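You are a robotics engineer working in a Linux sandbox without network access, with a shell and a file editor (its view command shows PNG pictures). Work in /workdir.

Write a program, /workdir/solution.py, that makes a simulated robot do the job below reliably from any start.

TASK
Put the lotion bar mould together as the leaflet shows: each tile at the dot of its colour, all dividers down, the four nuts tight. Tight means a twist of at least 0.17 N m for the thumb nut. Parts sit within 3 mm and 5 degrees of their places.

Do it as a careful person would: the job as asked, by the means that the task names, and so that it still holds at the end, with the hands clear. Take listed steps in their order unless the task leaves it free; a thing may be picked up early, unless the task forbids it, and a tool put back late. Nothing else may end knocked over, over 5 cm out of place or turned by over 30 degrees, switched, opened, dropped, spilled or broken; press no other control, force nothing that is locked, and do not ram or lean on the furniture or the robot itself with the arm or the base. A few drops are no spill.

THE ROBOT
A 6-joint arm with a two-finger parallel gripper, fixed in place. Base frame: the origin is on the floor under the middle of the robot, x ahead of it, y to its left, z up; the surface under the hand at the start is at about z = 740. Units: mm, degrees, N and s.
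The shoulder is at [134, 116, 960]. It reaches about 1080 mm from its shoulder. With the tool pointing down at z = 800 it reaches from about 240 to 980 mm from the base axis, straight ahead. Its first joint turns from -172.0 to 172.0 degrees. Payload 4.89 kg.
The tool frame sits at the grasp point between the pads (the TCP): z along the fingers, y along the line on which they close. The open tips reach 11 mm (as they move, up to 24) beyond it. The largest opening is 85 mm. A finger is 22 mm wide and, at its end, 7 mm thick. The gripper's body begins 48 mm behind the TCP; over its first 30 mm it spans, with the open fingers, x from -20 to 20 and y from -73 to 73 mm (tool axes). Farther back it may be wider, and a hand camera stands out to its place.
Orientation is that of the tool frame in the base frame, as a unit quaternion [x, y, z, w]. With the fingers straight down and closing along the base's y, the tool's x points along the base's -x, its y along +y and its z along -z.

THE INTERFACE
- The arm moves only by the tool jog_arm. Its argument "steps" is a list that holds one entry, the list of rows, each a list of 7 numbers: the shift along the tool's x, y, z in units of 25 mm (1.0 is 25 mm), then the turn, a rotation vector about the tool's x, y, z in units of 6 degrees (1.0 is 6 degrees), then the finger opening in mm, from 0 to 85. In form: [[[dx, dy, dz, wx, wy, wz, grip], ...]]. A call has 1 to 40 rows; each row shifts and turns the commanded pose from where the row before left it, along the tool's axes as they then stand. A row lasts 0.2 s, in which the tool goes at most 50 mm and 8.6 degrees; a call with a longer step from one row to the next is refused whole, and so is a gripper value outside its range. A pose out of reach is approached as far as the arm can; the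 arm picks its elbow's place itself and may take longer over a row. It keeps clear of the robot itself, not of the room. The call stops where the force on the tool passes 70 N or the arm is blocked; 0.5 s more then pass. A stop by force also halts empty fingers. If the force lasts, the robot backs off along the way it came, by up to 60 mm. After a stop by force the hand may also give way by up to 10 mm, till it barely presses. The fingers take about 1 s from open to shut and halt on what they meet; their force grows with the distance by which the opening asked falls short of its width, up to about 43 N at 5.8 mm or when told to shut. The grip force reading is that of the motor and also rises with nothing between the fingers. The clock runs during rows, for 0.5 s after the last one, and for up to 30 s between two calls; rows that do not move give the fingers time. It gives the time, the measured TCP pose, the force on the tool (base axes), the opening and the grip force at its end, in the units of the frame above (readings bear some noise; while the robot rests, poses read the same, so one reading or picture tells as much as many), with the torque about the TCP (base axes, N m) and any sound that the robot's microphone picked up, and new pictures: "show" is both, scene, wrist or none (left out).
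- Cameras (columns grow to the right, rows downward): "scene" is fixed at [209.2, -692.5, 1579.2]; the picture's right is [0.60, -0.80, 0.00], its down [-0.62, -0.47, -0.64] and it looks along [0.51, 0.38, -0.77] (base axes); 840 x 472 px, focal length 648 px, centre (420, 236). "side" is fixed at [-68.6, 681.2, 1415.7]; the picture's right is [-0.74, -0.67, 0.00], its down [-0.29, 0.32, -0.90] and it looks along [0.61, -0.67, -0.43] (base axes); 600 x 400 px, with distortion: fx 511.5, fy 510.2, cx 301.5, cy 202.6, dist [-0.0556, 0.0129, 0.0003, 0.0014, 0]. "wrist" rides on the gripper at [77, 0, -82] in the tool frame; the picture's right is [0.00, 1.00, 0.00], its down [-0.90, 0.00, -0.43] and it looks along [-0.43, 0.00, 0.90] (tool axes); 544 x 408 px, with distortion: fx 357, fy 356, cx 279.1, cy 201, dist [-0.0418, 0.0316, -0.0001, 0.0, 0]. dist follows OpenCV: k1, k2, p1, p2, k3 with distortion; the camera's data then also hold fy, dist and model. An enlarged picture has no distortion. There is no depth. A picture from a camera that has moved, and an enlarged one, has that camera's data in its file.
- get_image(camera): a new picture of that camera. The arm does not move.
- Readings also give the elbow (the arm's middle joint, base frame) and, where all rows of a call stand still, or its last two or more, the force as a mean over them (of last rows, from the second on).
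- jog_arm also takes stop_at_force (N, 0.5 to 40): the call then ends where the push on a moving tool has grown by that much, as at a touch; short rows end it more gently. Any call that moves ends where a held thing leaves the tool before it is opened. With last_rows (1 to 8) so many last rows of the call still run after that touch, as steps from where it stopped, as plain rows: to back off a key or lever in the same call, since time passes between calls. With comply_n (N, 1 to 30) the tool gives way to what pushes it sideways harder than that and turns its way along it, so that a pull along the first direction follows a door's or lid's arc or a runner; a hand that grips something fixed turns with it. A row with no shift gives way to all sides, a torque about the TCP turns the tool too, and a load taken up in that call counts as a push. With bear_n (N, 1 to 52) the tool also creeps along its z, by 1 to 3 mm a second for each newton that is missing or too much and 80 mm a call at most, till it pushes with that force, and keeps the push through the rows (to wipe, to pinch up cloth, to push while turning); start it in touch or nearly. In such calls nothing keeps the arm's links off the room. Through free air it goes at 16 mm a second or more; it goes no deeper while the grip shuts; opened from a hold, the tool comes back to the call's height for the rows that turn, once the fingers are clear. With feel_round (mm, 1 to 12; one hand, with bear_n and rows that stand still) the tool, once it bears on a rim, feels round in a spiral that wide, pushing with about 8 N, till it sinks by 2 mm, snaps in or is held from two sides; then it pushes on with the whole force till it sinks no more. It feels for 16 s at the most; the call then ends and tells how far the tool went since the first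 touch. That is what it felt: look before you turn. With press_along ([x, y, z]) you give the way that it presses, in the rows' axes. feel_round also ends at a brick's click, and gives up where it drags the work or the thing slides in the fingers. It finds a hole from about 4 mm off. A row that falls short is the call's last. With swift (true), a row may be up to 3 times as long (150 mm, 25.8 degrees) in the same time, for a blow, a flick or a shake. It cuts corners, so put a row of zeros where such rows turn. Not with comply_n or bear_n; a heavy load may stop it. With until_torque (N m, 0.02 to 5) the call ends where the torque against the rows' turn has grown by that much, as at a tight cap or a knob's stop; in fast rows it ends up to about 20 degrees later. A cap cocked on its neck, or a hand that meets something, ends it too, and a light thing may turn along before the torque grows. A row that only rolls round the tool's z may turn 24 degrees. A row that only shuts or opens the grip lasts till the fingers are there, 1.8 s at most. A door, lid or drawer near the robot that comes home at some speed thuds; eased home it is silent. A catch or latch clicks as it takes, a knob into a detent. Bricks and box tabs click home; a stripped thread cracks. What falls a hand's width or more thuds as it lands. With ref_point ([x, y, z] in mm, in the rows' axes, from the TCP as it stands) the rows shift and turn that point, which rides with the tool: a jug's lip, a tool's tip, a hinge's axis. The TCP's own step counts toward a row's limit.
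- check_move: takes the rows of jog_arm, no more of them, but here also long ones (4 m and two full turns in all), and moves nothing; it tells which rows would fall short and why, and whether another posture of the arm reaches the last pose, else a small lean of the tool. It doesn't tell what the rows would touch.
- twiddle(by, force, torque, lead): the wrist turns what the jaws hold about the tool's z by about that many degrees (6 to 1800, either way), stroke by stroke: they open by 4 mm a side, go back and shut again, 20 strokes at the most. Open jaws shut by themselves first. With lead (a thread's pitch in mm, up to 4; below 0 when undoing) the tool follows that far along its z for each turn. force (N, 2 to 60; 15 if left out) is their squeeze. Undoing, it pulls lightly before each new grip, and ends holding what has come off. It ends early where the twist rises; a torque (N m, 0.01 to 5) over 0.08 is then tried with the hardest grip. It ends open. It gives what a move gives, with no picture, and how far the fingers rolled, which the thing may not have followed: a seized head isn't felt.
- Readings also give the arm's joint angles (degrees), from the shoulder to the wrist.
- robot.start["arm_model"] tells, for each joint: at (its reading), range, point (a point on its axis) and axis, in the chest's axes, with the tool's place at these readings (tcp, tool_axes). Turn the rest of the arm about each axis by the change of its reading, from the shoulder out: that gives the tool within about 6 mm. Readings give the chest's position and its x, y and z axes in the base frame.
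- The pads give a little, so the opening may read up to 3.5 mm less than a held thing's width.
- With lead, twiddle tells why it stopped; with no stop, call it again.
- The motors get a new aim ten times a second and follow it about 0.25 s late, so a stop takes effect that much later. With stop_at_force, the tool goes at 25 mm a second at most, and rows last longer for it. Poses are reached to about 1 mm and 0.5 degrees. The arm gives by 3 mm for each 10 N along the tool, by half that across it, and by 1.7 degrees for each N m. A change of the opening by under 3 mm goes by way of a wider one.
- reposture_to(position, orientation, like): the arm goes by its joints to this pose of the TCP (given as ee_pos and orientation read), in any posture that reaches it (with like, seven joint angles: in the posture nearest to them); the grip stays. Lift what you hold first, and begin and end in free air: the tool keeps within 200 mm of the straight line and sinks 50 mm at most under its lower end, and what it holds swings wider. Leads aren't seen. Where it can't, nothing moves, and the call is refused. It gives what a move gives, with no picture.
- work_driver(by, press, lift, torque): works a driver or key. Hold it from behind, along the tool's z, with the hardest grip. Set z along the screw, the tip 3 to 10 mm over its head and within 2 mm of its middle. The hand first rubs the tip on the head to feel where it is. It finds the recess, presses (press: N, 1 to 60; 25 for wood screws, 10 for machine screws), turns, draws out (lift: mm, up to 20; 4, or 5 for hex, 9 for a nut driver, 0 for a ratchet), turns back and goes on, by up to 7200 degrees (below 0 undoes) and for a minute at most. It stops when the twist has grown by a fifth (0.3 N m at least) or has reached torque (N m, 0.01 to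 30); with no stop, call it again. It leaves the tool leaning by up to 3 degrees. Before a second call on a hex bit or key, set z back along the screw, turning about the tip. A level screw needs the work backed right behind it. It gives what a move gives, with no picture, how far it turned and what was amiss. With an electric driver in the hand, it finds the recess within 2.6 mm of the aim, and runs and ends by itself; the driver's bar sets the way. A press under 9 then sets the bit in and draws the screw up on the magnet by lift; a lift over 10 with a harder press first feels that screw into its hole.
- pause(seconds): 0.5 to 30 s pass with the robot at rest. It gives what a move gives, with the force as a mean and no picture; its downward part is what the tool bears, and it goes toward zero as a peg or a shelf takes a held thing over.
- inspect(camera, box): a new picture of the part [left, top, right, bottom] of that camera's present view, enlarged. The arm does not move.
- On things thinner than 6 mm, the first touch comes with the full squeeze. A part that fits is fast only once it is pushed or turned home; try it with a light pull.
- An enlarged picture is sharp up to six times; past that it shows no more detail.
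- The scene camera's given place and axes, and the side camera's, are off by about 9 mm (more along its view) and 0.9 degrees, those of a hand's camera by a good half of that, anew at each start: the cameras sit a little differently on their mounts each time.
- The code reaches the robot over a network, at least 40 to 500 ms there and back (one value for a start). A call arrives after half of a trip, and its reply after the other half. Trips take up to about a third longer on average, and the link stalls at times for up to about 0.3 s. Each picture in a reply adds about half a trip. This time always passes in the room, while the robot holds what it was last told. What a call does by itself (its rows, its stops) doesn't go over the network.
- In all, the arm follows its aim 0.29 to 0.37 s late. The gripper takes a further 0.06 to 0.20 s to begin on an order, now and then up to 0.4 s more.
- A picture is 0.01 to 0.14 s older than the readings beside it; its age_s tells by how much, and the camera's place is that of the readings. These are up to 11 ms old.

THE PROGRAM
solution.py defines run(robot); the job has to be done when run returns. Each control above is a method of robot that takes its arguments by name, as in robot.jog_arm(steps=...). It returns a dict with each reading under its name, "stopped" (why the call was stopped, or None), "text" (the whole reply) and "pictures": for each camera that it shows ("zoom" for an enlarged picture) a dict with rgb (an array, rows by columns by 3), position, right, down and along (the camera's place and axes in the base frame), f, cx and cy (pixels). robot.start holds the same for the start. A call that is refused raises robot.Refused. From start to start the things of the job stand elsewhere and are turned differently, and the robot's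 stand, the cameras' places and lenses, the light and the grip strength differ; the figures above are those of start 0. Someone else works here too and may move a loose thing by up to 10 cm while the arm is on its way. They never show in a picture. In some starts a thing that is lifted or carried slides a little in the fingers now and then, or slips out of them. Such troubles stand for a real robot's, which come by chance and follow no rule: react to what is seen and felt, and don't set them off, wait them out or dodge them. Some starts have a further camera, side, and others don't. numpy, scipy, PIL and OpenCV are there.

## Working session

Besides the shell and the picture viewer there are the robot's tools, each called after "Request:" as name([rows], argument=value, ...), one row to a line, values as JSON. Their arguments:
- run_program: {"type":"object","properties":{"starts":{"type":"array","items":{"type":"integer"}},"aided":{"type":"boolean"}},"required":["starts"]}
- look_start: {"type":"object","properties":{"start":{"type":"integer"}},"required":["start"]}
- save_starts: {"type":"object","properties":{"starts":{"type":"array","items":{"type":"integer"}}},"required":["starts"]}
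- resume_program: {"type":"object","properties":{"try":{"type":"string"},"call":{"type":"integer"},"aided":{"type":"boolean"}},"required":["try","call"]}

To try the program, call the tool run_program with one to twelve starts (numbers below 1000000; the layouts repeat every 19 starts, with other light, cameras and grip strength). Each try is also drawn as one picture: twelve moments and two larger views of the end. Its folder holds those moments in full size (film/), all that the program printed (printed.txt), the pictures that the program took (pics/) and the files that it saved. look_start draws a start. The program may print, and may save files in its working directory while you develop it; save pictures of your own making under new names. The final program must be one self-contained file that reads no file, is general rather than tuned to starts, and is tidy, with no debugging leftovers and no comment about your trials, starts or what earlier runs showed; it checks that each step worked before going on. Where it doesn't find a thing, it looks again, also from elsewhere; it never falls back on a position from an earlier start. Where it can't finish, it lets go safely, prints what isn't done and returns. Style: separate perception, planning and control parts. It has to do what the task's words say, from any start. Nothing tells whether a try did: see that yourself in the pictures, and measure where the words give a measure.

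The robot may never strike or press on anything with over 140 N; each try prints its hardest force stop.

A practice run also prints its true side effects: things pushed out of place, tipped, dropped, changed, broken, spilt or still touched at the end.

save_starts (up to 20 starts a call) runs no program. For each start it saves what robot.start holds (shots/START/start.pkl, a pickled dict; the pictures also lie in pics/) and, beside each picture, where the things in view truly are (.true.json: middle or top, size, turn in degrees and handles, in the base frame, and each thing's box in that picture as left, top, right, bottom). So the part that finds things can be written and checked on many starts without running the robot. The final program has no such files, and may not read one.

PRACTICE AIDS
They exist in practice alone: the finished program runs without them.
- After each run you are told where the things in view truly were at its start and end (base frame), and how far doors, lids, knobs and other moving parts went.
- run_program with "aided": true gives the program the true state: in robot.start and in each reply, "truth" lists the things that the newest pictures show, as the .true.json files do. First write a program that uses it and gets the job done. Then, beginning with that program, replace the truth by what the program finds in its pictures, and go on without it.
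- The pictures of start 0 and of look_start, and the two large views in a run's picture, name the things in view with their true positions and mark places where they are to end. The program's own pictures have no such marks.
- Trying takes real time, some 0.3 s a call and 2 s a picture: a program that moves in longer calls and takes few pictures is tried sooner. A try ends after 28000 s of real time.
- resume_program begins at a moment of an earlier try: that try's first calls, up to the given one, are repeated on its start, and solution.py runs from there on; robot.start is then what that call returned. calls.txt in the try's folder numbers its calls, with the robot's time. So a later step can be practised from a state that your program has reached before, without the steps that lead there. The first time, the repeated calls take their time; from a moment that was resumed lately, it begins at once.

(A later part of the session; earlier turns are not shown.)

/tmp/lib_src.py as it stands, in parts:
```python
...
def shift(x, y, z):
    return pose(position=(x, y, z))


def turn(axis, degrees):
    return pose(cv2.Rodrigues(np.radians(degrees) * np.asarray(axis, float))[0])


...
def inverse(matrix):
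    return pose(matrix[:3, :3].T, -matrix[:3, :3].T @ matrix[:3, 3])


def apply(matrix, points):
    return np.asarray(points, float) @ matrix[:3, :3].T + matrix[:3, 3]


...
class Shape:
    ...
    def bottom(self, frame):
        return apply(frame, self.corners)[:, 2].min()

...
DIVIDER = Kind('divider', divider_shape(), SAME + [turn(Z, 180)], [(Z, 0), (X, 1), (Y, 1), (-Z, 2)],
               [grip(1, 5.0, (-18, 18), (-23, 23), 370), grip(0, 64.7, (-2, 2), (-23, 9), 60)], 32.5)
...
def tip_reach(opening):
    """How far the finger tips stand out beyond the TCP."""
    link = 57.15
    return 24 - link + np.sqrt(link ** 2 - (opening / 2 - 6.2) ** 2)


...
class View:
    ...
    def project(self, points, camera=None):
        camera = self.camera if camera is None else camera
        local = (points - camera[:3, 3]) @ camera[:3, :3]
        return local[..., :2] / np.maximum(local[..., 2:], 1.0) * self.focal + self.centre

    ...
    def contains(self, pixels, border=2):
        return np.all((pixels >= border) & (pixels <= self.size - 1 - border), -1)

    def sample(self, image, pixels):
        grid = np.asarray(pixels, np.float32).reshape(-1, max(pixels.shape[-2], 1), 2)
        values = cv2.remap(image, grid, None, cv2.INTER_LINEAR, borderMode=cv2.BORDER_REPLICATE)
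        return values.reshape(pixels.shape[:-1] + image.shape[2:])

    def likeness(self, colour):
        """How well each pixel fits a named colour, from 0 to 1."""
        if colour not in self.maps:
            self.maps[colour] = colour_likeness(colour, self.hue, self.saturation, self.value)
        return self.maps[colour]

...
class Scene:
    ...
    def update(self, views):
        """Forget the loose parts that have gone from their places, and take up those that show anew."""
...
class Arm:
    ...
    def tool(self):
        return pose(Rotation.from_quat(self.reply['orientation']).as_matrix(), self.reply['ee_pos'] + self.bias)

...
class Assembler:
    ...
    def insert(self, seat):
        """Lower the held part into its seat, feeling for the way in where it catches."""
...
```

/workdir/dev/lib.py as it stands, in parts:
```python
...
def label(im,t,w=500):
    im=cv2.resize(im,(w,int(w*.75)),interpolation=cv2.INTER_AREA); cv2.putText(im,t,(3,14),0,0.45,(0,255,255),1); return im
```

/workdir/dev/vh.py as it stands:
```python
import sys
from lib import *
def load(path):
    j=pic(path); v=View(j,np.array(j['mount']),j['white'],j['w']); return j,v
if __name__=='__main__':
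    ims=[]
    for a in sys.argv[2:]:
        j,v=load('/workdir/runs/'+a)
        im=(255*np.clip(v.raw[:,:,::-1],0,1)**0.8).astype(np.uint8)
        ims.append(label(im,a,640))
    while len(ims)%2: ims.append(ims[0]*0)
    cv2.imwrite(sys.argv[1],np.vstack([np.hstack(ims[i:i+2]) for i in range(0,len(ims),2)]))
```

View /tmp/a.png

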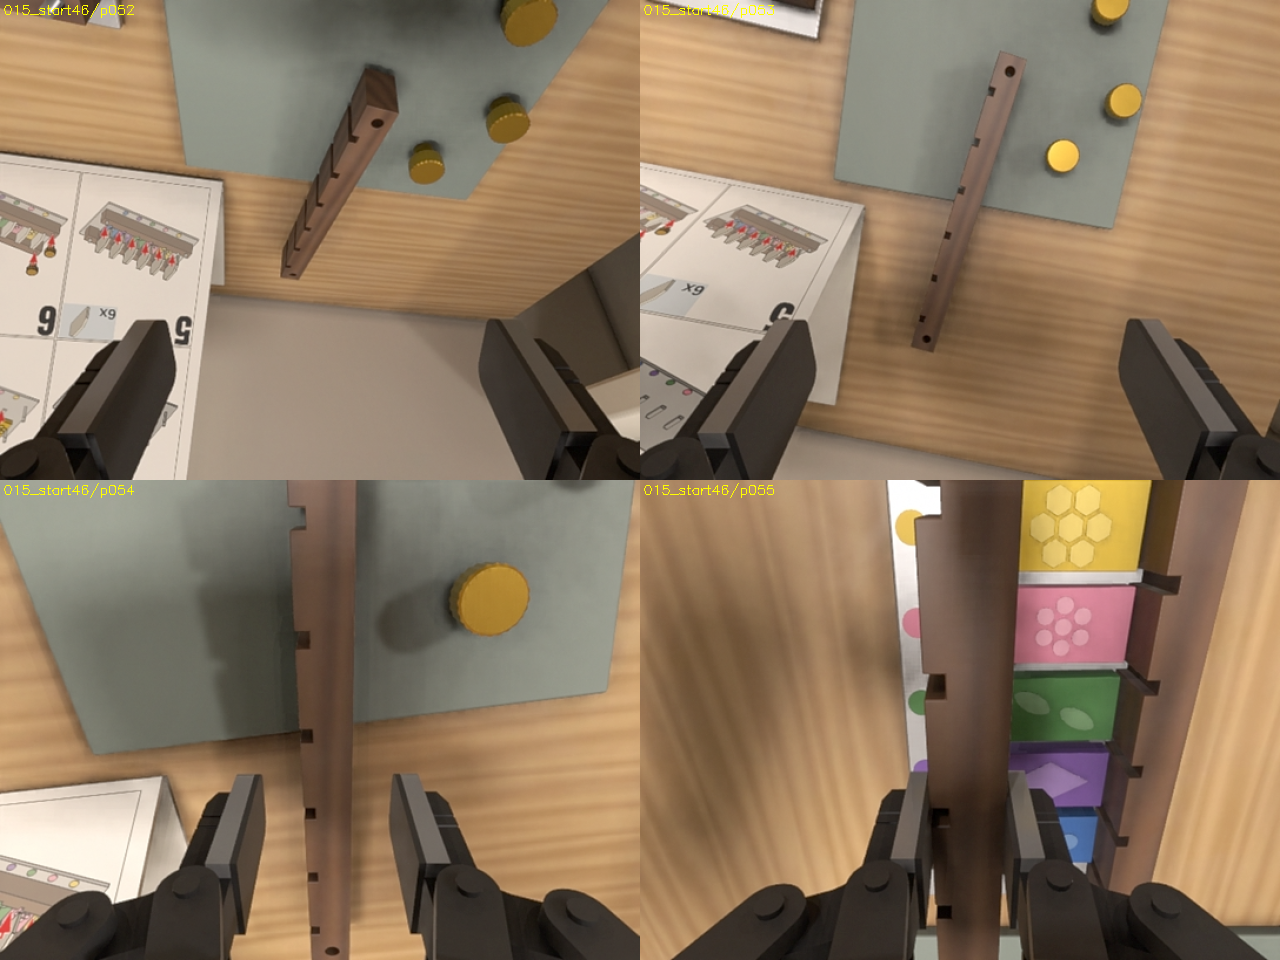

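```bash
cd /workdir/runs; awk '/== divider 1 0/{f=1} /== nut 1 0/{f=0} f' 015_start41/log.txt | grep -E "^==|^!!|review True|pick|found white.* 0\.(2[6-9]|[3-9])|^    p[0-9]" | cut -c1-150 | head -60; echo; echo ---- 52;  awk '/== divider 4 1/{f=1} f' 015_start52/log.txt | grep -E "^==|^!!|review True|pick|found white.* 0\.(2[6-9]|[3-9])|^    p[0-9]" | cut -c1-150 | head -50
```

```text
== divider 1 0
    p057 bias [ 1.38 -0.17 -0.19]
    p058 bias [ 1.11 -0.46 -0.22]
  review True white [ 795.3 -402.8  772.2] ('divider', array([ 794.9, -403.6,  772.2]), array([0., 0.])) 0.72
  pick [ 794.9 -403.6  772.2] w 5.0 23.0 [-0.   0.  30.9] lean 0 to [ 685. -291.  771.]
    p059 bias [ 1.43 -0.27 -0.36]
    p060 bias [ 1.31 -0.4  -0.1 ]
    p061 bias [ 1.64 -0.27 -0.44]
    p062 bias [ 0.99 -0.36 -0.36]
== divider 2 0
    p063 bias [ 1.32  0.11 -0.06]
    p064 bias [ 1.33 -0.39 -0.36]
  review True white [883.3 -46.4 768.8] ('divider', array([894. , -39. , 769.1]), array([31.7,  0. ])) 0.32
!! there is no way to take hold of it
== divider 2 1
    p065 bias [ 1.39 -0.85 -0.08]
    p066 bias [ 1.5  -0.31  0.02]
  review True white [894.  -39.  769.1] ('divider', array([894.5, -32.2, 767. ]), array([32.,  0.])) 0.44
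!! there is no way to take hold of it
== divider 2 2
    p067 bias [ 1.36 -0.1  -0.22]
    p068 bias [ 1.28 -0.39 -0.03]
  review True white [ 794.5 -441.5  772.2] ('divider', array([ 794.4, -441.2,  772.2]), array([0., 0.])) 0.77
  pick [ 794.4 -441.2  772.2] w 5.0 23.0 [-0.   0.  30.9] lean 0 to [ 684. -254.  771.]
    p069 bias [ 1.08 -0.33 -0.33]
    p070 bias [ 1.31 -0.26 -0.19]
    p071 bias [ 1.73 -0.4  -0.05]
    p072 bias [ 1.32 -0.56 -0.25]
== divider 3 0
    p073 bias [ 0.98 -0.63  0.09]
    p074 bias [ 1.26 -0.36 -0.46]
  review True white [894.5 -32.2 767. ] ('divider', array([902.7, -24.4, 770.1]), array([27.2,  1. ])) 0.36
!! there is no way to take hold of it
== divider 3 1
    p075 bias [ 1.41 -0.64  0.15]
    p076 bias [ 1.31 -0.27 -0.19]
  review True white [902.7 -24.4 770.1] ('divider', array([895. , -32.4, 766. ]), array([31.9,  0. ])) 0.45
!! there is no way to take hold of it
== divider 3 2
    p077 bias [ 1.19 -0.2  -0.39]
    p078 bias [ 1.3  -0.43 -0.2 ]
  review True white [895.  -32.4 766. ] ('divider', array([894.9, -32.5, 764.7]), array([29.2,  0. ])) 0.5
!! there is no way to take hold of it
== divider 3 3
    p079 bias [ 1.33  0.02 -0.1 ]
    p080 bias [ 1.28 -0.79 -0.02]
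  review True white [ 794.2 -479.1  772.2] ('divider', array([ 794. , -479.4,  772.2]), array([0., 0.])) 0.74
  pick [ 794.  -479.4  772.2] w 5.0 23.0 [-0.   0.  30.9] lean 0 to [ 685. -217.  771.]
    p081 bias [ 1.18 -0.11 -0.22]
    p082 bias [ 1.42 -0.26 -0.18]
    p083 bias [ 1.36 -0.45 -0.11]
    p084 bias [ 1.03 -0.3  -0.16]
== divider 4 0
    p085 bias [ 1.14 -0.91 -0.18]
    p086 bias [ 1.51 -0.46 -0.01]
  review True white [894.9 -32.5 764.7] ('divider', array([882.3, -34.3, 770.3]), array([3.6, 0. ])) 0.51
!! there is no way to take hold of it
== divider 4 1
    p087 bias [0.64 0.17 0.08]
    p088 bias [ 1.41 -0.26 -0.22]

---- 52
== divider 4 1
    p099 bias [-0.08 -0.04 -1.48]
    p100 bias [-0.99 -1.06 -1.55]
  review True white [ 784.4 -612.4  772.2] ('divider', array([ 785. , -612.7,  772.2]), array([0., 0.])) 0.82
  pick [ 785.  -612.7  772.2] w 5.0 23.0 [ 8.2  0.  30.4] lean 15 to [ 683. -231.  772.]
    p101 bias [-1.35 -0.98 -1.11]
    p102 bias [-1.35 -0.99 -1.59]
    p103 bias [-1.01 -1.42 -1.21]
    p104 bias [-1.12 -0.93 -1.26]
!! it does not go in
    p105 bias [ 0.43  0.16 -1.03]
== divider 4 2
    p106 bias [-0.8  -0.67 -1.62]
    p107 bias [-1.46  0.05 -0.71]
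  review True white [ 483.4 -169.5  767.5] ('divider', array([ 487.6, -162.3,  742.4]), array([0., 1.])) 0.62
found white [ 497. -183.  765.] ('divider', array([ 484., -169.,  769.])) 0.79
    p108 bias [-0.36 -1.19 -1.58]
    p109 bias [-1.66 -0.64 -0.55]
  review True white [ 487.6 -162.3  742.4] ('divider', array([ 487.5, -162.2,  742.4]), array([0., 1.])) 0.72
    p110 bias [-0.42 -1.38 -1.36]
    p111 bias [-1.94 -0.35 -0.48]
  review True white [ 484.  -168.5  769. ] ('divider', array([ 484.6, -168.5,  769.3]), array([2.5, 0. ])) 0.76
  pick [ 484.6 -168.5  769.3] w 5.0 23.0 [ 0.   0.  30.9] lean 2 to [ 443. -249.  763.]
    p112 bias [ 0.73  0.19 -0.81]
    p113 bias [-1.1  -0.32 -0.93]
!! there is no way to take hold of it
== divider 4 3
    p114 bias [-0.74 -1.17 -1.25]
    p115 bias [-1.51 -0.22 -0.79]
  review True white [ 443.5 -249.6  764.6] None 0.0
    p116 bias [-0.01 -0.59 -1.69]
    p117 bias [-1.22 -0.96 -1.51]
  review True white [ 785.7 -650.6  772.2] ('divider', array([ 785.7, -650.8,  772.2]), array([0., 0.])) 0.82
  pick [ 785.7 -650.8  772.2] w 5.0 23.0 [-15.9   0.   27.5] lean 30 to [ 683. -231.  772.]
    p118 bias [-0.67 -1.15 -1.54]
    p119 bias [-0.99 -1.34 -1.66]
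    p120 bias [-0.78 -1.17 -1.48]
    p121 bias [-1.69 -0.45 -0.6 ]
== divider 5 0
    p122 bias [-0.61 -1.56 -1.7 ]
    p123 bias [-1.88 -0.79 -0.84]
  review True white [ 487.6 -162.2  742.4] ('divider', array([ 487.6, -162.3,  742.4]), array([0., 1.])) 0.74
!! there is no way to take hold of it
== divider 5 1
    p124 bias [-0.89 -1.16 -1.38]
    p125 bias [-1.98 -1.65 -0.57]
  review True white [ 487.6 -162.3  742.4] ('divider', array([ 487.2, -162.2,  742.4]), array([0., 1.])) 0.75
found white [ 441. -250.  765.] ('divider', array([ 443., -250.,  763.])) 0.69
!! there is no way to take hold of it
== divider 5 2
```

```bash
cd /workdir/runs; grep -E "^==|^!!|found yellow|review True yellow" 015_start42/log.txt | cut -c1-150 | awk '!s[$0]++' | tail -32; echo; awk '/== divider 6 0/{f=1} /== divider 6 1/{f=0} f' 015_start55/log.txt | grep -v jog | cut -c1-150 | head -24; grep -n "p0[0-9]* bias" 015_start55/log.txt | sed -n 80,90p
```

```text
found yellow [437. -25. 765.] None 0.0
== blue tile 0
== purple tile 0
== green tile 0
== pink tile 0
== yellow tile 0
  review True yellow [ 533.6 -580.1  754.2] ('tile', array([ 533.7, -579.8,  754.2]), array([0., 0.])) 0.98
== far wall 0
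== near wall 0
== divider 1 0
== divider 2 0
== divider 3 0
== divider 4 0
== divider 5 0
== divider 6 0
== nut 1 0
  review True yellow [593.2  51.3 761.7] ('nut', array([594.6,  51.5, 761.7]), array([0., 0.])) 0.7
== nut 2 0
  review True yellow [678.5  69.4 761.7] ('nut', array([678.2,  69.4, 761.7]), array([0., 0.])) 0.69
== nut 3 0
  review True yellow [632.6 190.1 752.7] ('nut', array([633.1, 191.5, 752.7]), array([0., 0.])) 0.7
== nut 4 0
!! no yellow nut was found
== nut 4 1
== nut 4 2
found yellow [437. -24. 765.] None 0.0
== nut 4 3
found yellow [438. -25. 765.] None 0.0
== nut 4 4
found yellow [436. -25. 765.] None 0.0
== nut 4 5
== nut 4 6

== divider 6 0
    p101 bias [ 1.04 -0.44 -0.39]
    p102 bias [ 1.06 -0.72 -0.54]
  review True white [ 727.3 -799.   763.2] ('divider', array([ 712.9, -840. ,  772.3]), array([29.,  1.])) 0.04
found white [ 834. -778.  765.] ('divider', array([ 829., -811.,  806.])) 0.07
    p103 bias [ 1.22 -0.49 -0.61]
    p104 bias [ 0.82  0.13 -0.25]
    p105 bias [ 0.78 -0.35 -0.37]
    p106 bias [ 1.08 -0.03 -0.44]
    p107 bias [ 0.88 -0.   -0.47]
    p108 bias [ 1.32  0.17 -0.18]
found white [ 475. -157.  765.] ('divider', array([ 473., -160.,  763.])) 0.37
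    p109 bias [ 0.93 -0.44 -0.24]
    p110 bias [ 0.94 -0.11 -0.62]
  review True white [ 472.9 -159.5  763.2] None 0.0
found white [ 473. -159.  765.] None 0.0
    p111 bias [ 1.34 -0.07 -0.34]
    p112 bias [ 0.88 -0.15 -0.41]
    p113 bias [ 1.03 -0.17 -0.54]
    p114 bias [ 1.1  -0.02 -0.23]
    p115 bias [ 1.12 -0.02 -0.14]
    p116 bias [ 0.85 -0.13 -0.23]
found white [ 476. -157.  765.] ('divider', array([ 473., -160.,  787.])) 0.53
found white [1032.  178.  765.] ('divider', array([1072.,  196.,  742.])) 0.12
449:    p080 bias [ 0.93  0.03 -0.1 ]
451:    p081 bias [ 0.92 -0.19 -0.48]
458:    p082 bias [ 1.04 -0.13 -0.56]
465:    p083 bias [ 1.12 -0.02 -0.27]
477:    p084 bias [ 1.22 -0.19 -0.23]
479:    p085 bias [ 0.89 -0.23 -0.49]
484:    p086 bias [ 1.3   0.05 -0.09]
486:    p087 bias [ 1.06 -0.21 -0.33]
493:    p088 bias [ 1.16  0.18 -0.15]
500:    p089 bias [ 0.97 -0.23 -0.44]
518:    p090 bias [ 1.19 -0.19 -0.46]
```

```bash
cd /workdir/dev; export OMP_NUM_THREADS=1; ls ../runs/015_start42/p*.png | wc -l; python3 vh.py /tmp/a.png 015_start41/p063 015_start41/p064 015_start55/p109 015_start55/p110 015_start52/p106 015_start52/p107
```

```text
446
```

View /tmp/a.png

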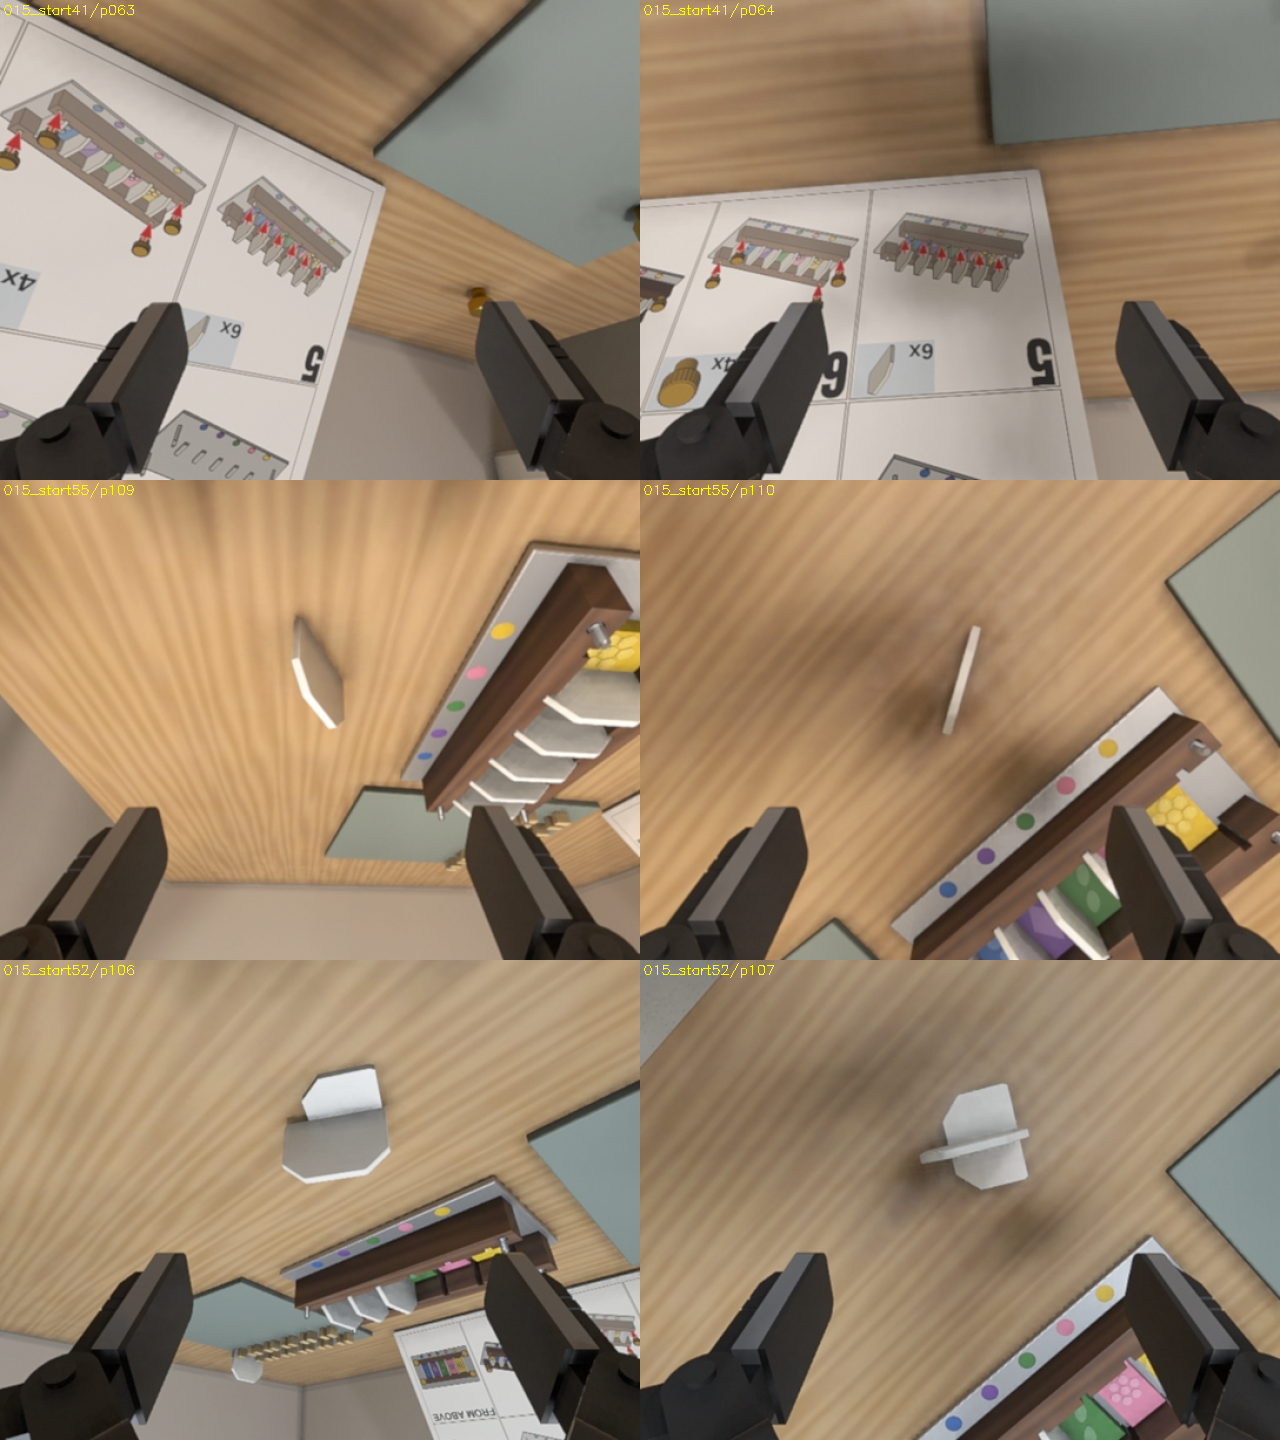

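```bash
cd /workdir/runs; for d in 015_start*; do awk -v d=$d '/^==/{s=$0} /^    jog.*held (t|thing)/{print d, s, $0}' $d/log.txt | cut -c1-135; done; echo; for d in 015_start*; do awk -v d=$d '/^==/{s=$0} /in hand firm/{f=$NF} /in hand slid/{ if ($NF>f+0.1) print d, s, $0, f}' $d/log.txt | cut -c1-125; done | grep -v "start46 == near"
```

```text
015_start43 == near wall 0     jog 35 [ 383.6 -157.8  789.9] err [366.8 338.5  40.7] 24.2 F [0.2, -0.6, 1.4] w 0.1 t 552.2  stopped in 
015_start44 == nut 1 1     jog 4 [ 644.1 -308.6  836.6] err [-0.5 -1.9  3.6] 0.3 F [0.5, -0.6, 0.5] w 0.0 t 1323.7 {'stop_at_force': 30
015_start52 == blue tile 0     jog 11 [ 622.5 -616.3  824.6] err [  0.7   0.2 -41.5] 0.0 F [-0.4, 0.9, 0.8] w 0.1 t 120.1 {'stop_at_for
015_start52 == pink tile 0     jog 37 [ 683.1 -202.5  788.9] err [-136.2 -107.6    7.2] 0.3 F [-0.1, 1.3, 0.0] w 0.0 t 342.5  stopped i
015_start52 == divider 4 0     jog 28 [ 675.  -231.1  845.8] err [ 100.7 -357.2   19.1] 4.8 F [0.1, 0.4, -1.4] w 0.0 t 919.9  stopped i
015_start53 == yellow tile 0     jog 37 [ 633.6 -123.8  788.1] err [-174.3  -78.1    7.8] 0.8 F [-0.4, 0.2, 0.0] w 0.1 t 405.7  stopped
015_start53 == divider 3 0     jog 24 [ 633.7 -216.1  846.2] err [ 104.  -253.9   20.7] 2.0 F [0.0, 0.7, 1.0] w 0.0 t 854.0  stopped in
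015_start55 == pink tile 0     jog 10 [ 633.8 -160.7  788.2] err [1.8 0.3 7.5] 0.4 F [-0.2, -0.4, -0.1] w 0.0 t 311.6  stopped in row 9

015_start40 == blue tile 0   in hand slid [-0.34 -0.15  1.02] [ 0.09 -1.79 -0.14] 0.93 0.79
015_start41 == green tile 0   in hand slid [-0.88 -0.06  1.27] [-0.02 -1.3   0.01] 0.92 0.82
015_start41 == yellow tile 0   in hand slid [-0.21 -0.1   4.62] [ 0.01  2.82 -0.04] 0.95 0.39
015_start44 == divider 1 0   in hand slid [ 1.27 -0.2  -1.53] [-0.15  1.67 -0.06] 0.88 0.74
015_start44 == divider 5 0   in hand slid [ 1.07 -0.22 -1.61] [-0.16  1.67 -0.16] 0.87 0.72
015_start46 == yellow tile 0   in hand slid [ 0.83 -0.15  1.32] [-0.08  2.94  0.07] 0.89 0.63
015_start46 == yellow tile 0   in hand slid [ 0.09 -0.01  1.98] [-0.05  1.91  0.09] 0.87 0.61
015_start46 == divider 2 0   in hand slid [ 1.97  0.26 -2.33] [0.09 2.96 0.09] 0.79 0.68
015_start46 == divider 2 0   in hand slid [ 0.03 -0.01 -1.12] [ 0.07 -3.55 -0.03] 0.71 0.59
015_start46 == divider 2 0   in hand slid [-5.14  0.01 -0.61] [ -0.1  -17.22   0.08] 0.93 0.51
015_start50 == divider 3 0   in hand slid [ 1.34 -0.19 -1.19] [-0.18  1.65 -0.03] 0.93 0.83
015_start52 == blue tile 1   in hand slid [-0.27  0.06  3.39] [ 0.02  0.   -0.02] 0.95 0.57
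015_start52 == near wall 0   in hand slid [-1.25 -0.01  4.83] [ 0.03 -0.57  0.05] 0.9 0.38
015_start52 == divider 3 0   in hand slid [3.08 0.05 9.23] [-0.11 -2.04  0.02] 0.75 0.53
015_start52 == divider 3 0   in hand slid [-2.91  0.37  7.05] [-0.16 -1.48  0.11] 0.64 0.53
015_start52 == divider 4 1   in hand slid [ 2.66 -0.06 -0.28] [ 0.09 -2.62  0.04] 0.86 0.64
015_start52 == divider 4 1   in hand slid [-6.84  0.2  -0.27] [ 0.04 -9.67  0.07] 0.77 0.51
015_start53 == divider 2 0   in hand slid [ 3.35 -0.1   2.59] [-0.04  3.64 -0.02] 0.89 0.75
015_start55 == near wall 0   in hand slid [-0.41 -0.06  3.58] [ 0.04 -0.24 -0.05] 0.88 0.46
015_start55 == divider 2 0   in hand slid [ 1.87  0.09 -1.53] [-0.24  1.77 -0.06] 0.9 0.77
015_start55 == divider 5 0   in hand slid [1.84 0.04 3.85] [0.15 3.58 0.07] 0.78 0.62
015_start55 == divider 5 0   in hand slid [-0.46 -0.13 -0.97] [ 0.06 -3.28  0.03] 0.82 0.71
015_start56 == purple tile 0   in hand slid [-0.73  0.13  0.77] [-0.03 -2.14  0.01] 0.9 0.75
```

```bash
cd /workdir/dev; export OMP_NUM_THREADS=1; cat > /tmp/s.py <<'EOF'
import sys; sys.path.insert(0,'/workdir/dev')
from vh import *
ims=[]
P=np.array([436,-22,755.])
for n in list(range(1,9))+list(range(125,150)):
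    try: j,v=load('/workdir/runs/015_start42/p%03d'%n)
    except Exception as e: continue
    px=v.project(P)
    if v.contains(px,15) and len(ims)<10:
        im=cv2.getRectSubPix((255*v.raw[:,:,::-1]).astype(np.uint8),(64,48),tuple(map(float,px)))
        lk=cv2.getRectSubPix((255*v.likeness('yellow')).astype(np.uint8),(64,48),tuple(map(float,px)))
        ims.append(np.vstack([label(cv2.resize(im,None,fx=4,fy=4),str(n),240),label(cv2.resize(np.dstack([lk]*3),None,fx=4,fy=4),'',240)]))
print(len(ims))
while len(ims)%5: ims.append(ims[0]*0)
cv2.imwrite('/tmp/a.png',np.vstack([np.hstack(ims[i:i+5]) for i in range(0,len(ims),5)]))
EOF
python3 /tmp/s.py
```

```text
10
```

View /tmp/a.png

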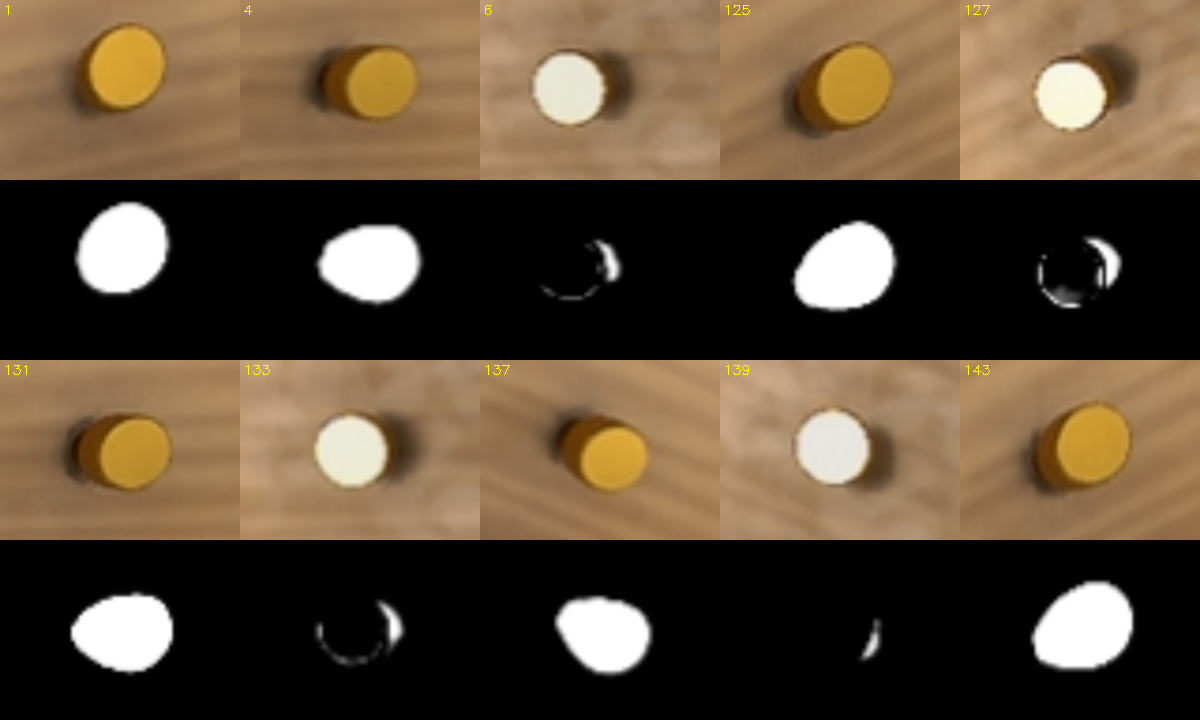

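```bash
cd /workdir/dev; export OMP_NUM_THREADS=1; cat > inhand_cases.py <<'EOF'
import re,glob
def cases(pattern='/workdir/runs/01[45]_start*/',word='divider'):
    out=[]
    for d in sorted(glob.glob(pattern)):
        seat=None; L=open(d+'log.txt').read().split('\n'); first=False
        for i,l in enumerate(L):
            if l.startswith('=='): seat=l
            if l.startswith('  pick'):
                m=re.search(r'\[([^\]]*)\] lean (\d+)',l); off=[float(x) for x in m.group(1).split()]; lean=int(m.group(2)); first=True
            if l.startswith('  in hand firm') and word in seat and first:
                first=False
                p=L[i-1].split()[0]
                left=[x for x in L[i:i+16] if x.startswith('  left')]
                out.append(dict(d=d,p=p,seat=seat,off=off,lean=lean,firm=l,slid=L[i+1],left=float(left[0].split()[1]) if left else None))
    return out
EOF
cat > /tmp/s.py <<'EOF'
import sys; sys.path.insert(0,'/workdir/dev')
from vh import *
from inhand_cases import cases
C=[c for c in cases() if c['lean']==0 and c['left'] is not None]
print(len(C))
ims=[]
sel=[c for c in C if abs(c['left'])<0.7][::3][:14]+[c for c in C if c['left']>2][:8]
for c in sel:
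    j,v=load(c['d'].split('runs/')[1]+c['p'])
    # rectified strip: y across, sight angle along
    ang=np.radians(np.linspace(8,56,720)); cam=np.array(j['mount'])[:3,3]
    dist=np.interp(np.degrees(ang),[18,23.3,33.3,46.6],[143,113,107,131])
    ys=np.linspace(-7,7,56)
    P=np.stack(np.broadcast_arrays((cam[0]-dist*np.sin(ang))[:,None],ys[None,:],(cam[2]+dist*np.cos(ang))[:,None]),-1)
    im=v.sample(v.rgb,v.project(apply(v.tool,P)))
    im=(255*np.clip(im[:,:,::-1],0,1)**0.6).astype(np.uint8).copy()
    for x,z in ((32.35,23.2),(32.35,-9.2),(18,-23.2),(-18,-23.2)):
        a=np.degrees(np.arctan2(cam[0]-(x+c['off'][0]),z+c['off'][2]-cam[2])); r=int((a-8)/48*719)
        cv2.line(im,(0,r),(10,r),(0,0,255),1)
    cv2.putText(im,c['d'][-3:-1],(3,14),0,0.45,(0,255,255),1); cv2.putText(im,'%.1f'%c['left'],(3,30),0,0.45,(0,255,255),1)
    ims.append(im); ims.append(im[:,:2]*0)
cv2.imwrite('/tmp/a.png',np.hstack(ims))
EOF
python3 /tmp/s.py
```

```text
70Traceback (most recent call last):
  File "/tmp/s.py", line 9, in <module>
    j,v=load(c['d'].split('runs/')[1]+c['p'])
        ~~~~^^^^^^^^^^^^^^^^^^^^^^^^^^^^^^^^^
  File "/workdir/dev/vh.py", line 4, in load
    j=pic(path); v=View(j,np.array(j['mount']),j['white'],j['w']); return j,v
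  File "/workdir/dev/lib.py", line 7, in pic
    j=json.load(open(path+'.json')); j['rgb']=cv2.imread(path+'.png')[:,:,::-1].copy(); return j
                ~~~~^^^^^^^^^^^^^^
FileNotFoundError: [Errno 2] No such file or directory: '014_start39/p060.json'
```

View /tmp/a.png

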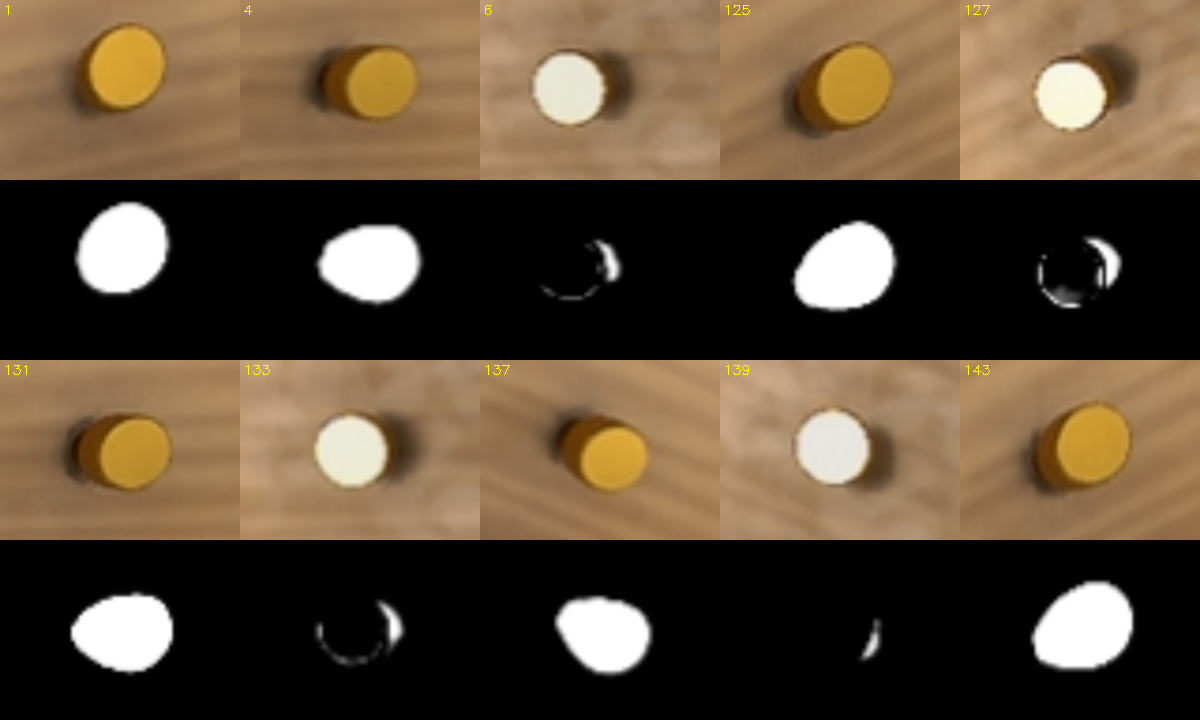

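```bash
cd /workdir/dev; export OMP_NUM_THREADS=1; sed -i "s#load(c\['d'\].split('runs/')\[1\]+c\['p'\])#load(c['d']+c['p'])#" /tmp/s.py; python3 /tmp/s.py
```

```text
70
```

View /tmp/a.png

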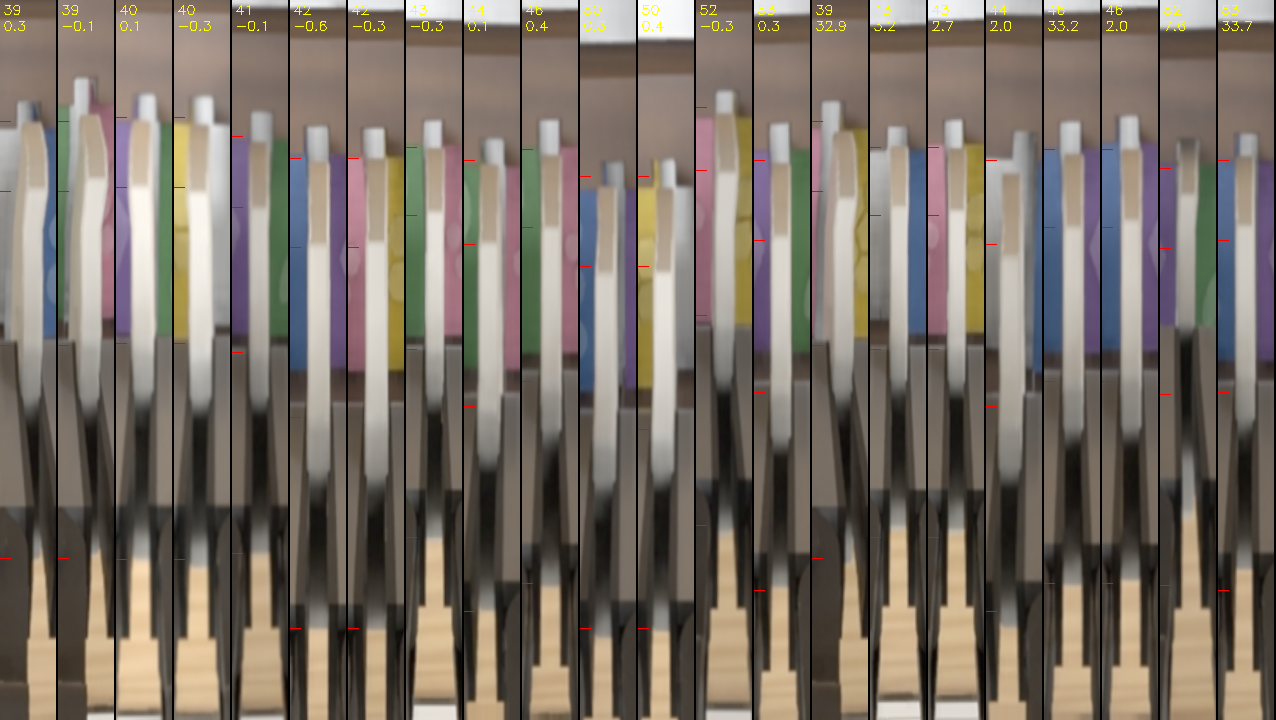

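```bash
cd /workdir/dev; export OMP_NUM_THREADS=1; cat > t_edgeon.py <<'EOF'
import sys,time; sys.path.insert(0,'/workdir/dev')
from vh import *
from inhand_cases import cases
OUTLINE=np.array([(32.35,0,-23.2),(32.35,0,9.2),(18,0,23.2),(-18,0,23.2),(-32.35,0,9.2),(-32.35,0,-23.2)])
def fit_edge_on(view, outline, expected, dbg=None):
    eye = apply(inverse(view.tool), view.eye)
    corners = apply(expected, outline)
    def bearings(points):
        return np.degrees(np.arctan2(eye[0] - points[..., 0], points[..., 2] - eye[2]))
    # the picture along the line
    steps = np.arange(0, 58, 0.05)
    order = np.argsort(bearings(corners))
    ends = corners[order[[0, -1]]]
    reach = 0.9 * np.linalg.norm(ends - eye, axis=1).mean()
    line = eye * [1, 0, 1] + reach * np.column_stack([-np.sin(np.radians(steps)), 0 * steps, np.cos(np.radians(steps))])
    profile = np.mean([view.sample(view.rgb, view.project(apply(view.tool, line + y * Y))) for y in (-0.8, 0, 0.8)], 0)
    slope = ndimage.gaussian_filter1d(profile, 1.5, axis=0, order=1)
    slope = np.linalg.norm(slope - ndimage.median_filter(slope, (41, 1)), axis=1) / (ndimage.gaussian_filter1d(profile.max(1), 5) + 0.15)
    peaks = np.nonzero((slope == ndimage.maximum_filter1d(slope, 13)) & (slope > 0.004))[0]
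    strengths = np.tanh(slope[peaks] / 0.02)
    found = np.max(strengths[:, None] * np.exp(-0.5 * ((steps - steps[peaks, None]) / 0.15) ** 2), 0)
    passed = np.cumsum(np.bincount(peaks, strengths, len(steps)))
    best = {}
    pivot = np.array([0, 0, tip_reach(5) - 8])
    results = []
    xs, zs = np.meshgrid(np.arange(-9, 9.1, 0.2), np.arange(-4, 20, 0.25))
    for pitch in np.arange(-20, 20.1, 0.5):
        turned = shift(*pivot) @ turn(Y, pitch) @ shift(*-pivot) @ expected
        points = apply(turned, outline)
        edges = np.roll(points, -1, 0) - points
        facing = np.cross(edges, eye - points)[:, 1] * np.cross(edges, points.mean(0) - points)[:, 1] < 0
        shown = points[facing | np.roll(facing, 1)]
        angles = bearings(shown[:, None, None] + np.stack([xs, 0 * xs, zs], -1))
        first, last = angles.min(0), angles.max(0)
        inner = np.interp(last + 0.3, steps, passed) - np.interp(first - 0.3, steps, passed)
        score = 2 * np.interp(angles, steps, found).sum(0) - inner + 0.5*(np.interp(first, steps, found) + np.interp(last, steps, found))
        size = np.sqrt((xs / 1.0) ** 2 + (zs / np.where(zs > 0, 1.0, 0.5)) ** 2 + (pitch / 1.0) ** 2)
        score -= 0.25 * np.log1p(size ** 2)
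        index = np.unravel_index(score.argmax(), score.shape)
        results.append((score[index], shift(xs[index], 0, zs[index]) @ turned, (xs[index], zs[index], pitch)))
    if dbg is not None: dbg.update(peaks=steps[peaks], strengths=strengths)
    return max(results, key=lambda r: r[0])
if __name__=='__main__':
  for c in cases():
    if c['left'] is None: continue
    j,v=load(c['d']+c['p'])
    # expected rotation from the lean
    part=min([np.array(p[2]) for p in j['parts'] if p[0]=='divider' and not p[3]],key=lambda f:0)
    lean=np.degrees(np.arcsin(np.clip(-v.tool[2,0],-1,1)))
    e=shift(*c['off'])@turn(Y,180)@turn(Y,-round(np.degrees(np.arctan2(v.tool[2,0],-v.tool[2,2]))/15)*15*-1)
    assert (v.tool@e)[2,2]>0.99, (v.tool@e)[2,2]
    d={}; t=time.time(); s,f,q=fit_edge_on(v,OUTLINE,e,d)
    low=DIVIDER.shape.bottom(v.tool@e)-DIVIDER.shape.bottom(v.tool@f)
    bx=apply(f,[0,0,-23.2])[0]-apply(e,[0,0,-23.2])[0]
    fi=float(c['firm'].split()[-1]); sl=float(c['slid'].split()[-1]); oz=float(c['slid'].split('[')[1].split(']')[0].split()[2]) if sl>fi+0.1 else 0
    print(c['d'][-3:-1],c['p'],c['lean'],np.round(q,1),'score %.2f'%s,'bx %.1f low %.1f'%(bx,low),'| sunk %.1f'%(c['left']+oz), '' if abs(low-c['left']-oz)<1.3 else '<<<')
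EOF
python3 t_edgeon.py
```

```text
39 p060 0 [  4.6  17.8 -16. ] score -0.34 bx -5.9 low 25.0 | sunk 0.3 <<<
39 p066 0 [  3.   19.8 -16.5] score -0.46 bx -7.9 low 27.4 | sunk -0.2 <<<
39 p074 0 [ -6.2  19.8 -20. ] score -0.16 bx -19.3 low 28.5 | sunk -0.1 <<<
39 p080 0 [  6.2  16.  -15.5] score -0.15 bx -4.0 low 23.2 | sunk -0.1 <<<
39 p086 0 [-1.   0.2 -1. ] score -1.01 bx -1.7 low 0.8 | sunk 32.9 <<<Traceback (most recent call last):
  File "/workdir/dev/t_edgeon.py", line 51, in <module>
    assert (v.tool@e)[2,2]>0.99, (v.tool@e)[2,2]
           ^^^^^^^^^^^^^^^^^^^^
AssertionError: 0.8656654159246
```

```bash
cd /workdir/dev; export OMP_NUM_THREADS=1; sed -i 's#/15)\*15\*-1)#/15)*15)#' t_edgeon.py; cat > /tmp/s.py <<'EOF'
import sys; sys.path.insert(0,'/workdir/dev')
from t_edgeon import *
for c in [c for c in cases() if c['lean']==0][::9]:
    j,v=load(c['d']+c['p']); e=shift(*c['off'])@turn(Y,180)
    d={}; fit_edge_on(v,OUTLINE,e,d); eye=np.array(j['mount'])[:3,3]
    P=apply(e,OUTLINE); print(np.sort(np.degrees(np.arctan2(eye[0]-P[:,0],P[:,2]-eye[2]))).round(2))
    print('   ',' '.join('%.2f:%.2f'%(a,s) for a,s in zip(d['peaks'],d['strengths']) if 15<a<50))
EOF
python3 /tmp/s.py
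```

```text
[16.1  20.8  31.06 37.54 45.27 45.33]
    16.10:1.00 18.70:0.24 19.10:0.27 20.45:0.65 26.45:0.20 28.40:0.23 30.65:0.27 34.50:0.80 35.00:0.48 36.75:0.21 38.05:0.22 41.80:1.00 43.85:0.39 45.00:0.24 45.40:0.33 47.05:0.29 47.50:0.46 47.95:0.56 48.75:0.50 49.35:0.29
[15.81 20.5  30.9  37.51 45.32 45.38]
    15.85:1.00 20.20:0.99 31.20:0.50 34.95:0.89 38.35:0.23 39.95:0.22 41.30:0.29 41.70:0.30 43.85:0.61 44.70:0.46 45.35:0.94 47.05:0.23 47.80:0.70 48.50:0.52
[18.61 24.52 35.9  40.67 49.33 49.93]
    16.30:1.00 18.70:0.99 19.50:0.28 24.35:1.00 36.60:0.56 37.50:0.25 40.00:0.79 41.00:0.29 41.85:0.37 42.45:0.22 45.35:0.33 45.75:0.30 48.75:0.61
[18.69 24.33 35.14 40.08 48.37 48.79]
    17.40:1.00 19.05:0.89 24.45:0.97 35.85:0.40 39.20:0.94 40.40:0.24 41.30:0.25 44.55:0.21 45.25:0.39 47.65:0.55 49.00:0.99
[19.8  25.78 36.66 40.98 49.37 49.95]
    18.10:1.00 20.65:0.86 26.20:0.96 37.95:0.22 38.65:0.46 40.10:0.74 48.55:0.84 49.35:0.68
[15.19 19.41 29.07 36.12 43.1  43.45]
    15.50:1.00 19.45:0.99 29.90:0.39 33.55:0.73 39.95:0.51 42.40:0.46 43.40:0.81 44.95:0.54 46.25:0.32 47.00:0.69 47.75:0.49 49.30:0.58
[17.84 22.67 32.24 37.96 45.3  45.36]
    15.75:1.00 18.15:1.00 19.65:0.23 22.70:1.00 30.65:0.22 32.75:0.35 36.00:0.93 39.80:0.22 44.30:0.73 45.60:1.00 46.50:0.55 47.50:0.20 48.70:0.46
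[19.21 24.65 34.79 39.67 47.53 47.81]
    16.55:1.00 19.15:0.97 24.20:0.99 34.75:0.41 37.80:0.85 38.95:0.34 39.70:0.24 42.40:0.32 46.10:0.51 47.25:0.93 48.15:0.25 48.90:0.64 49.55:0.42
```

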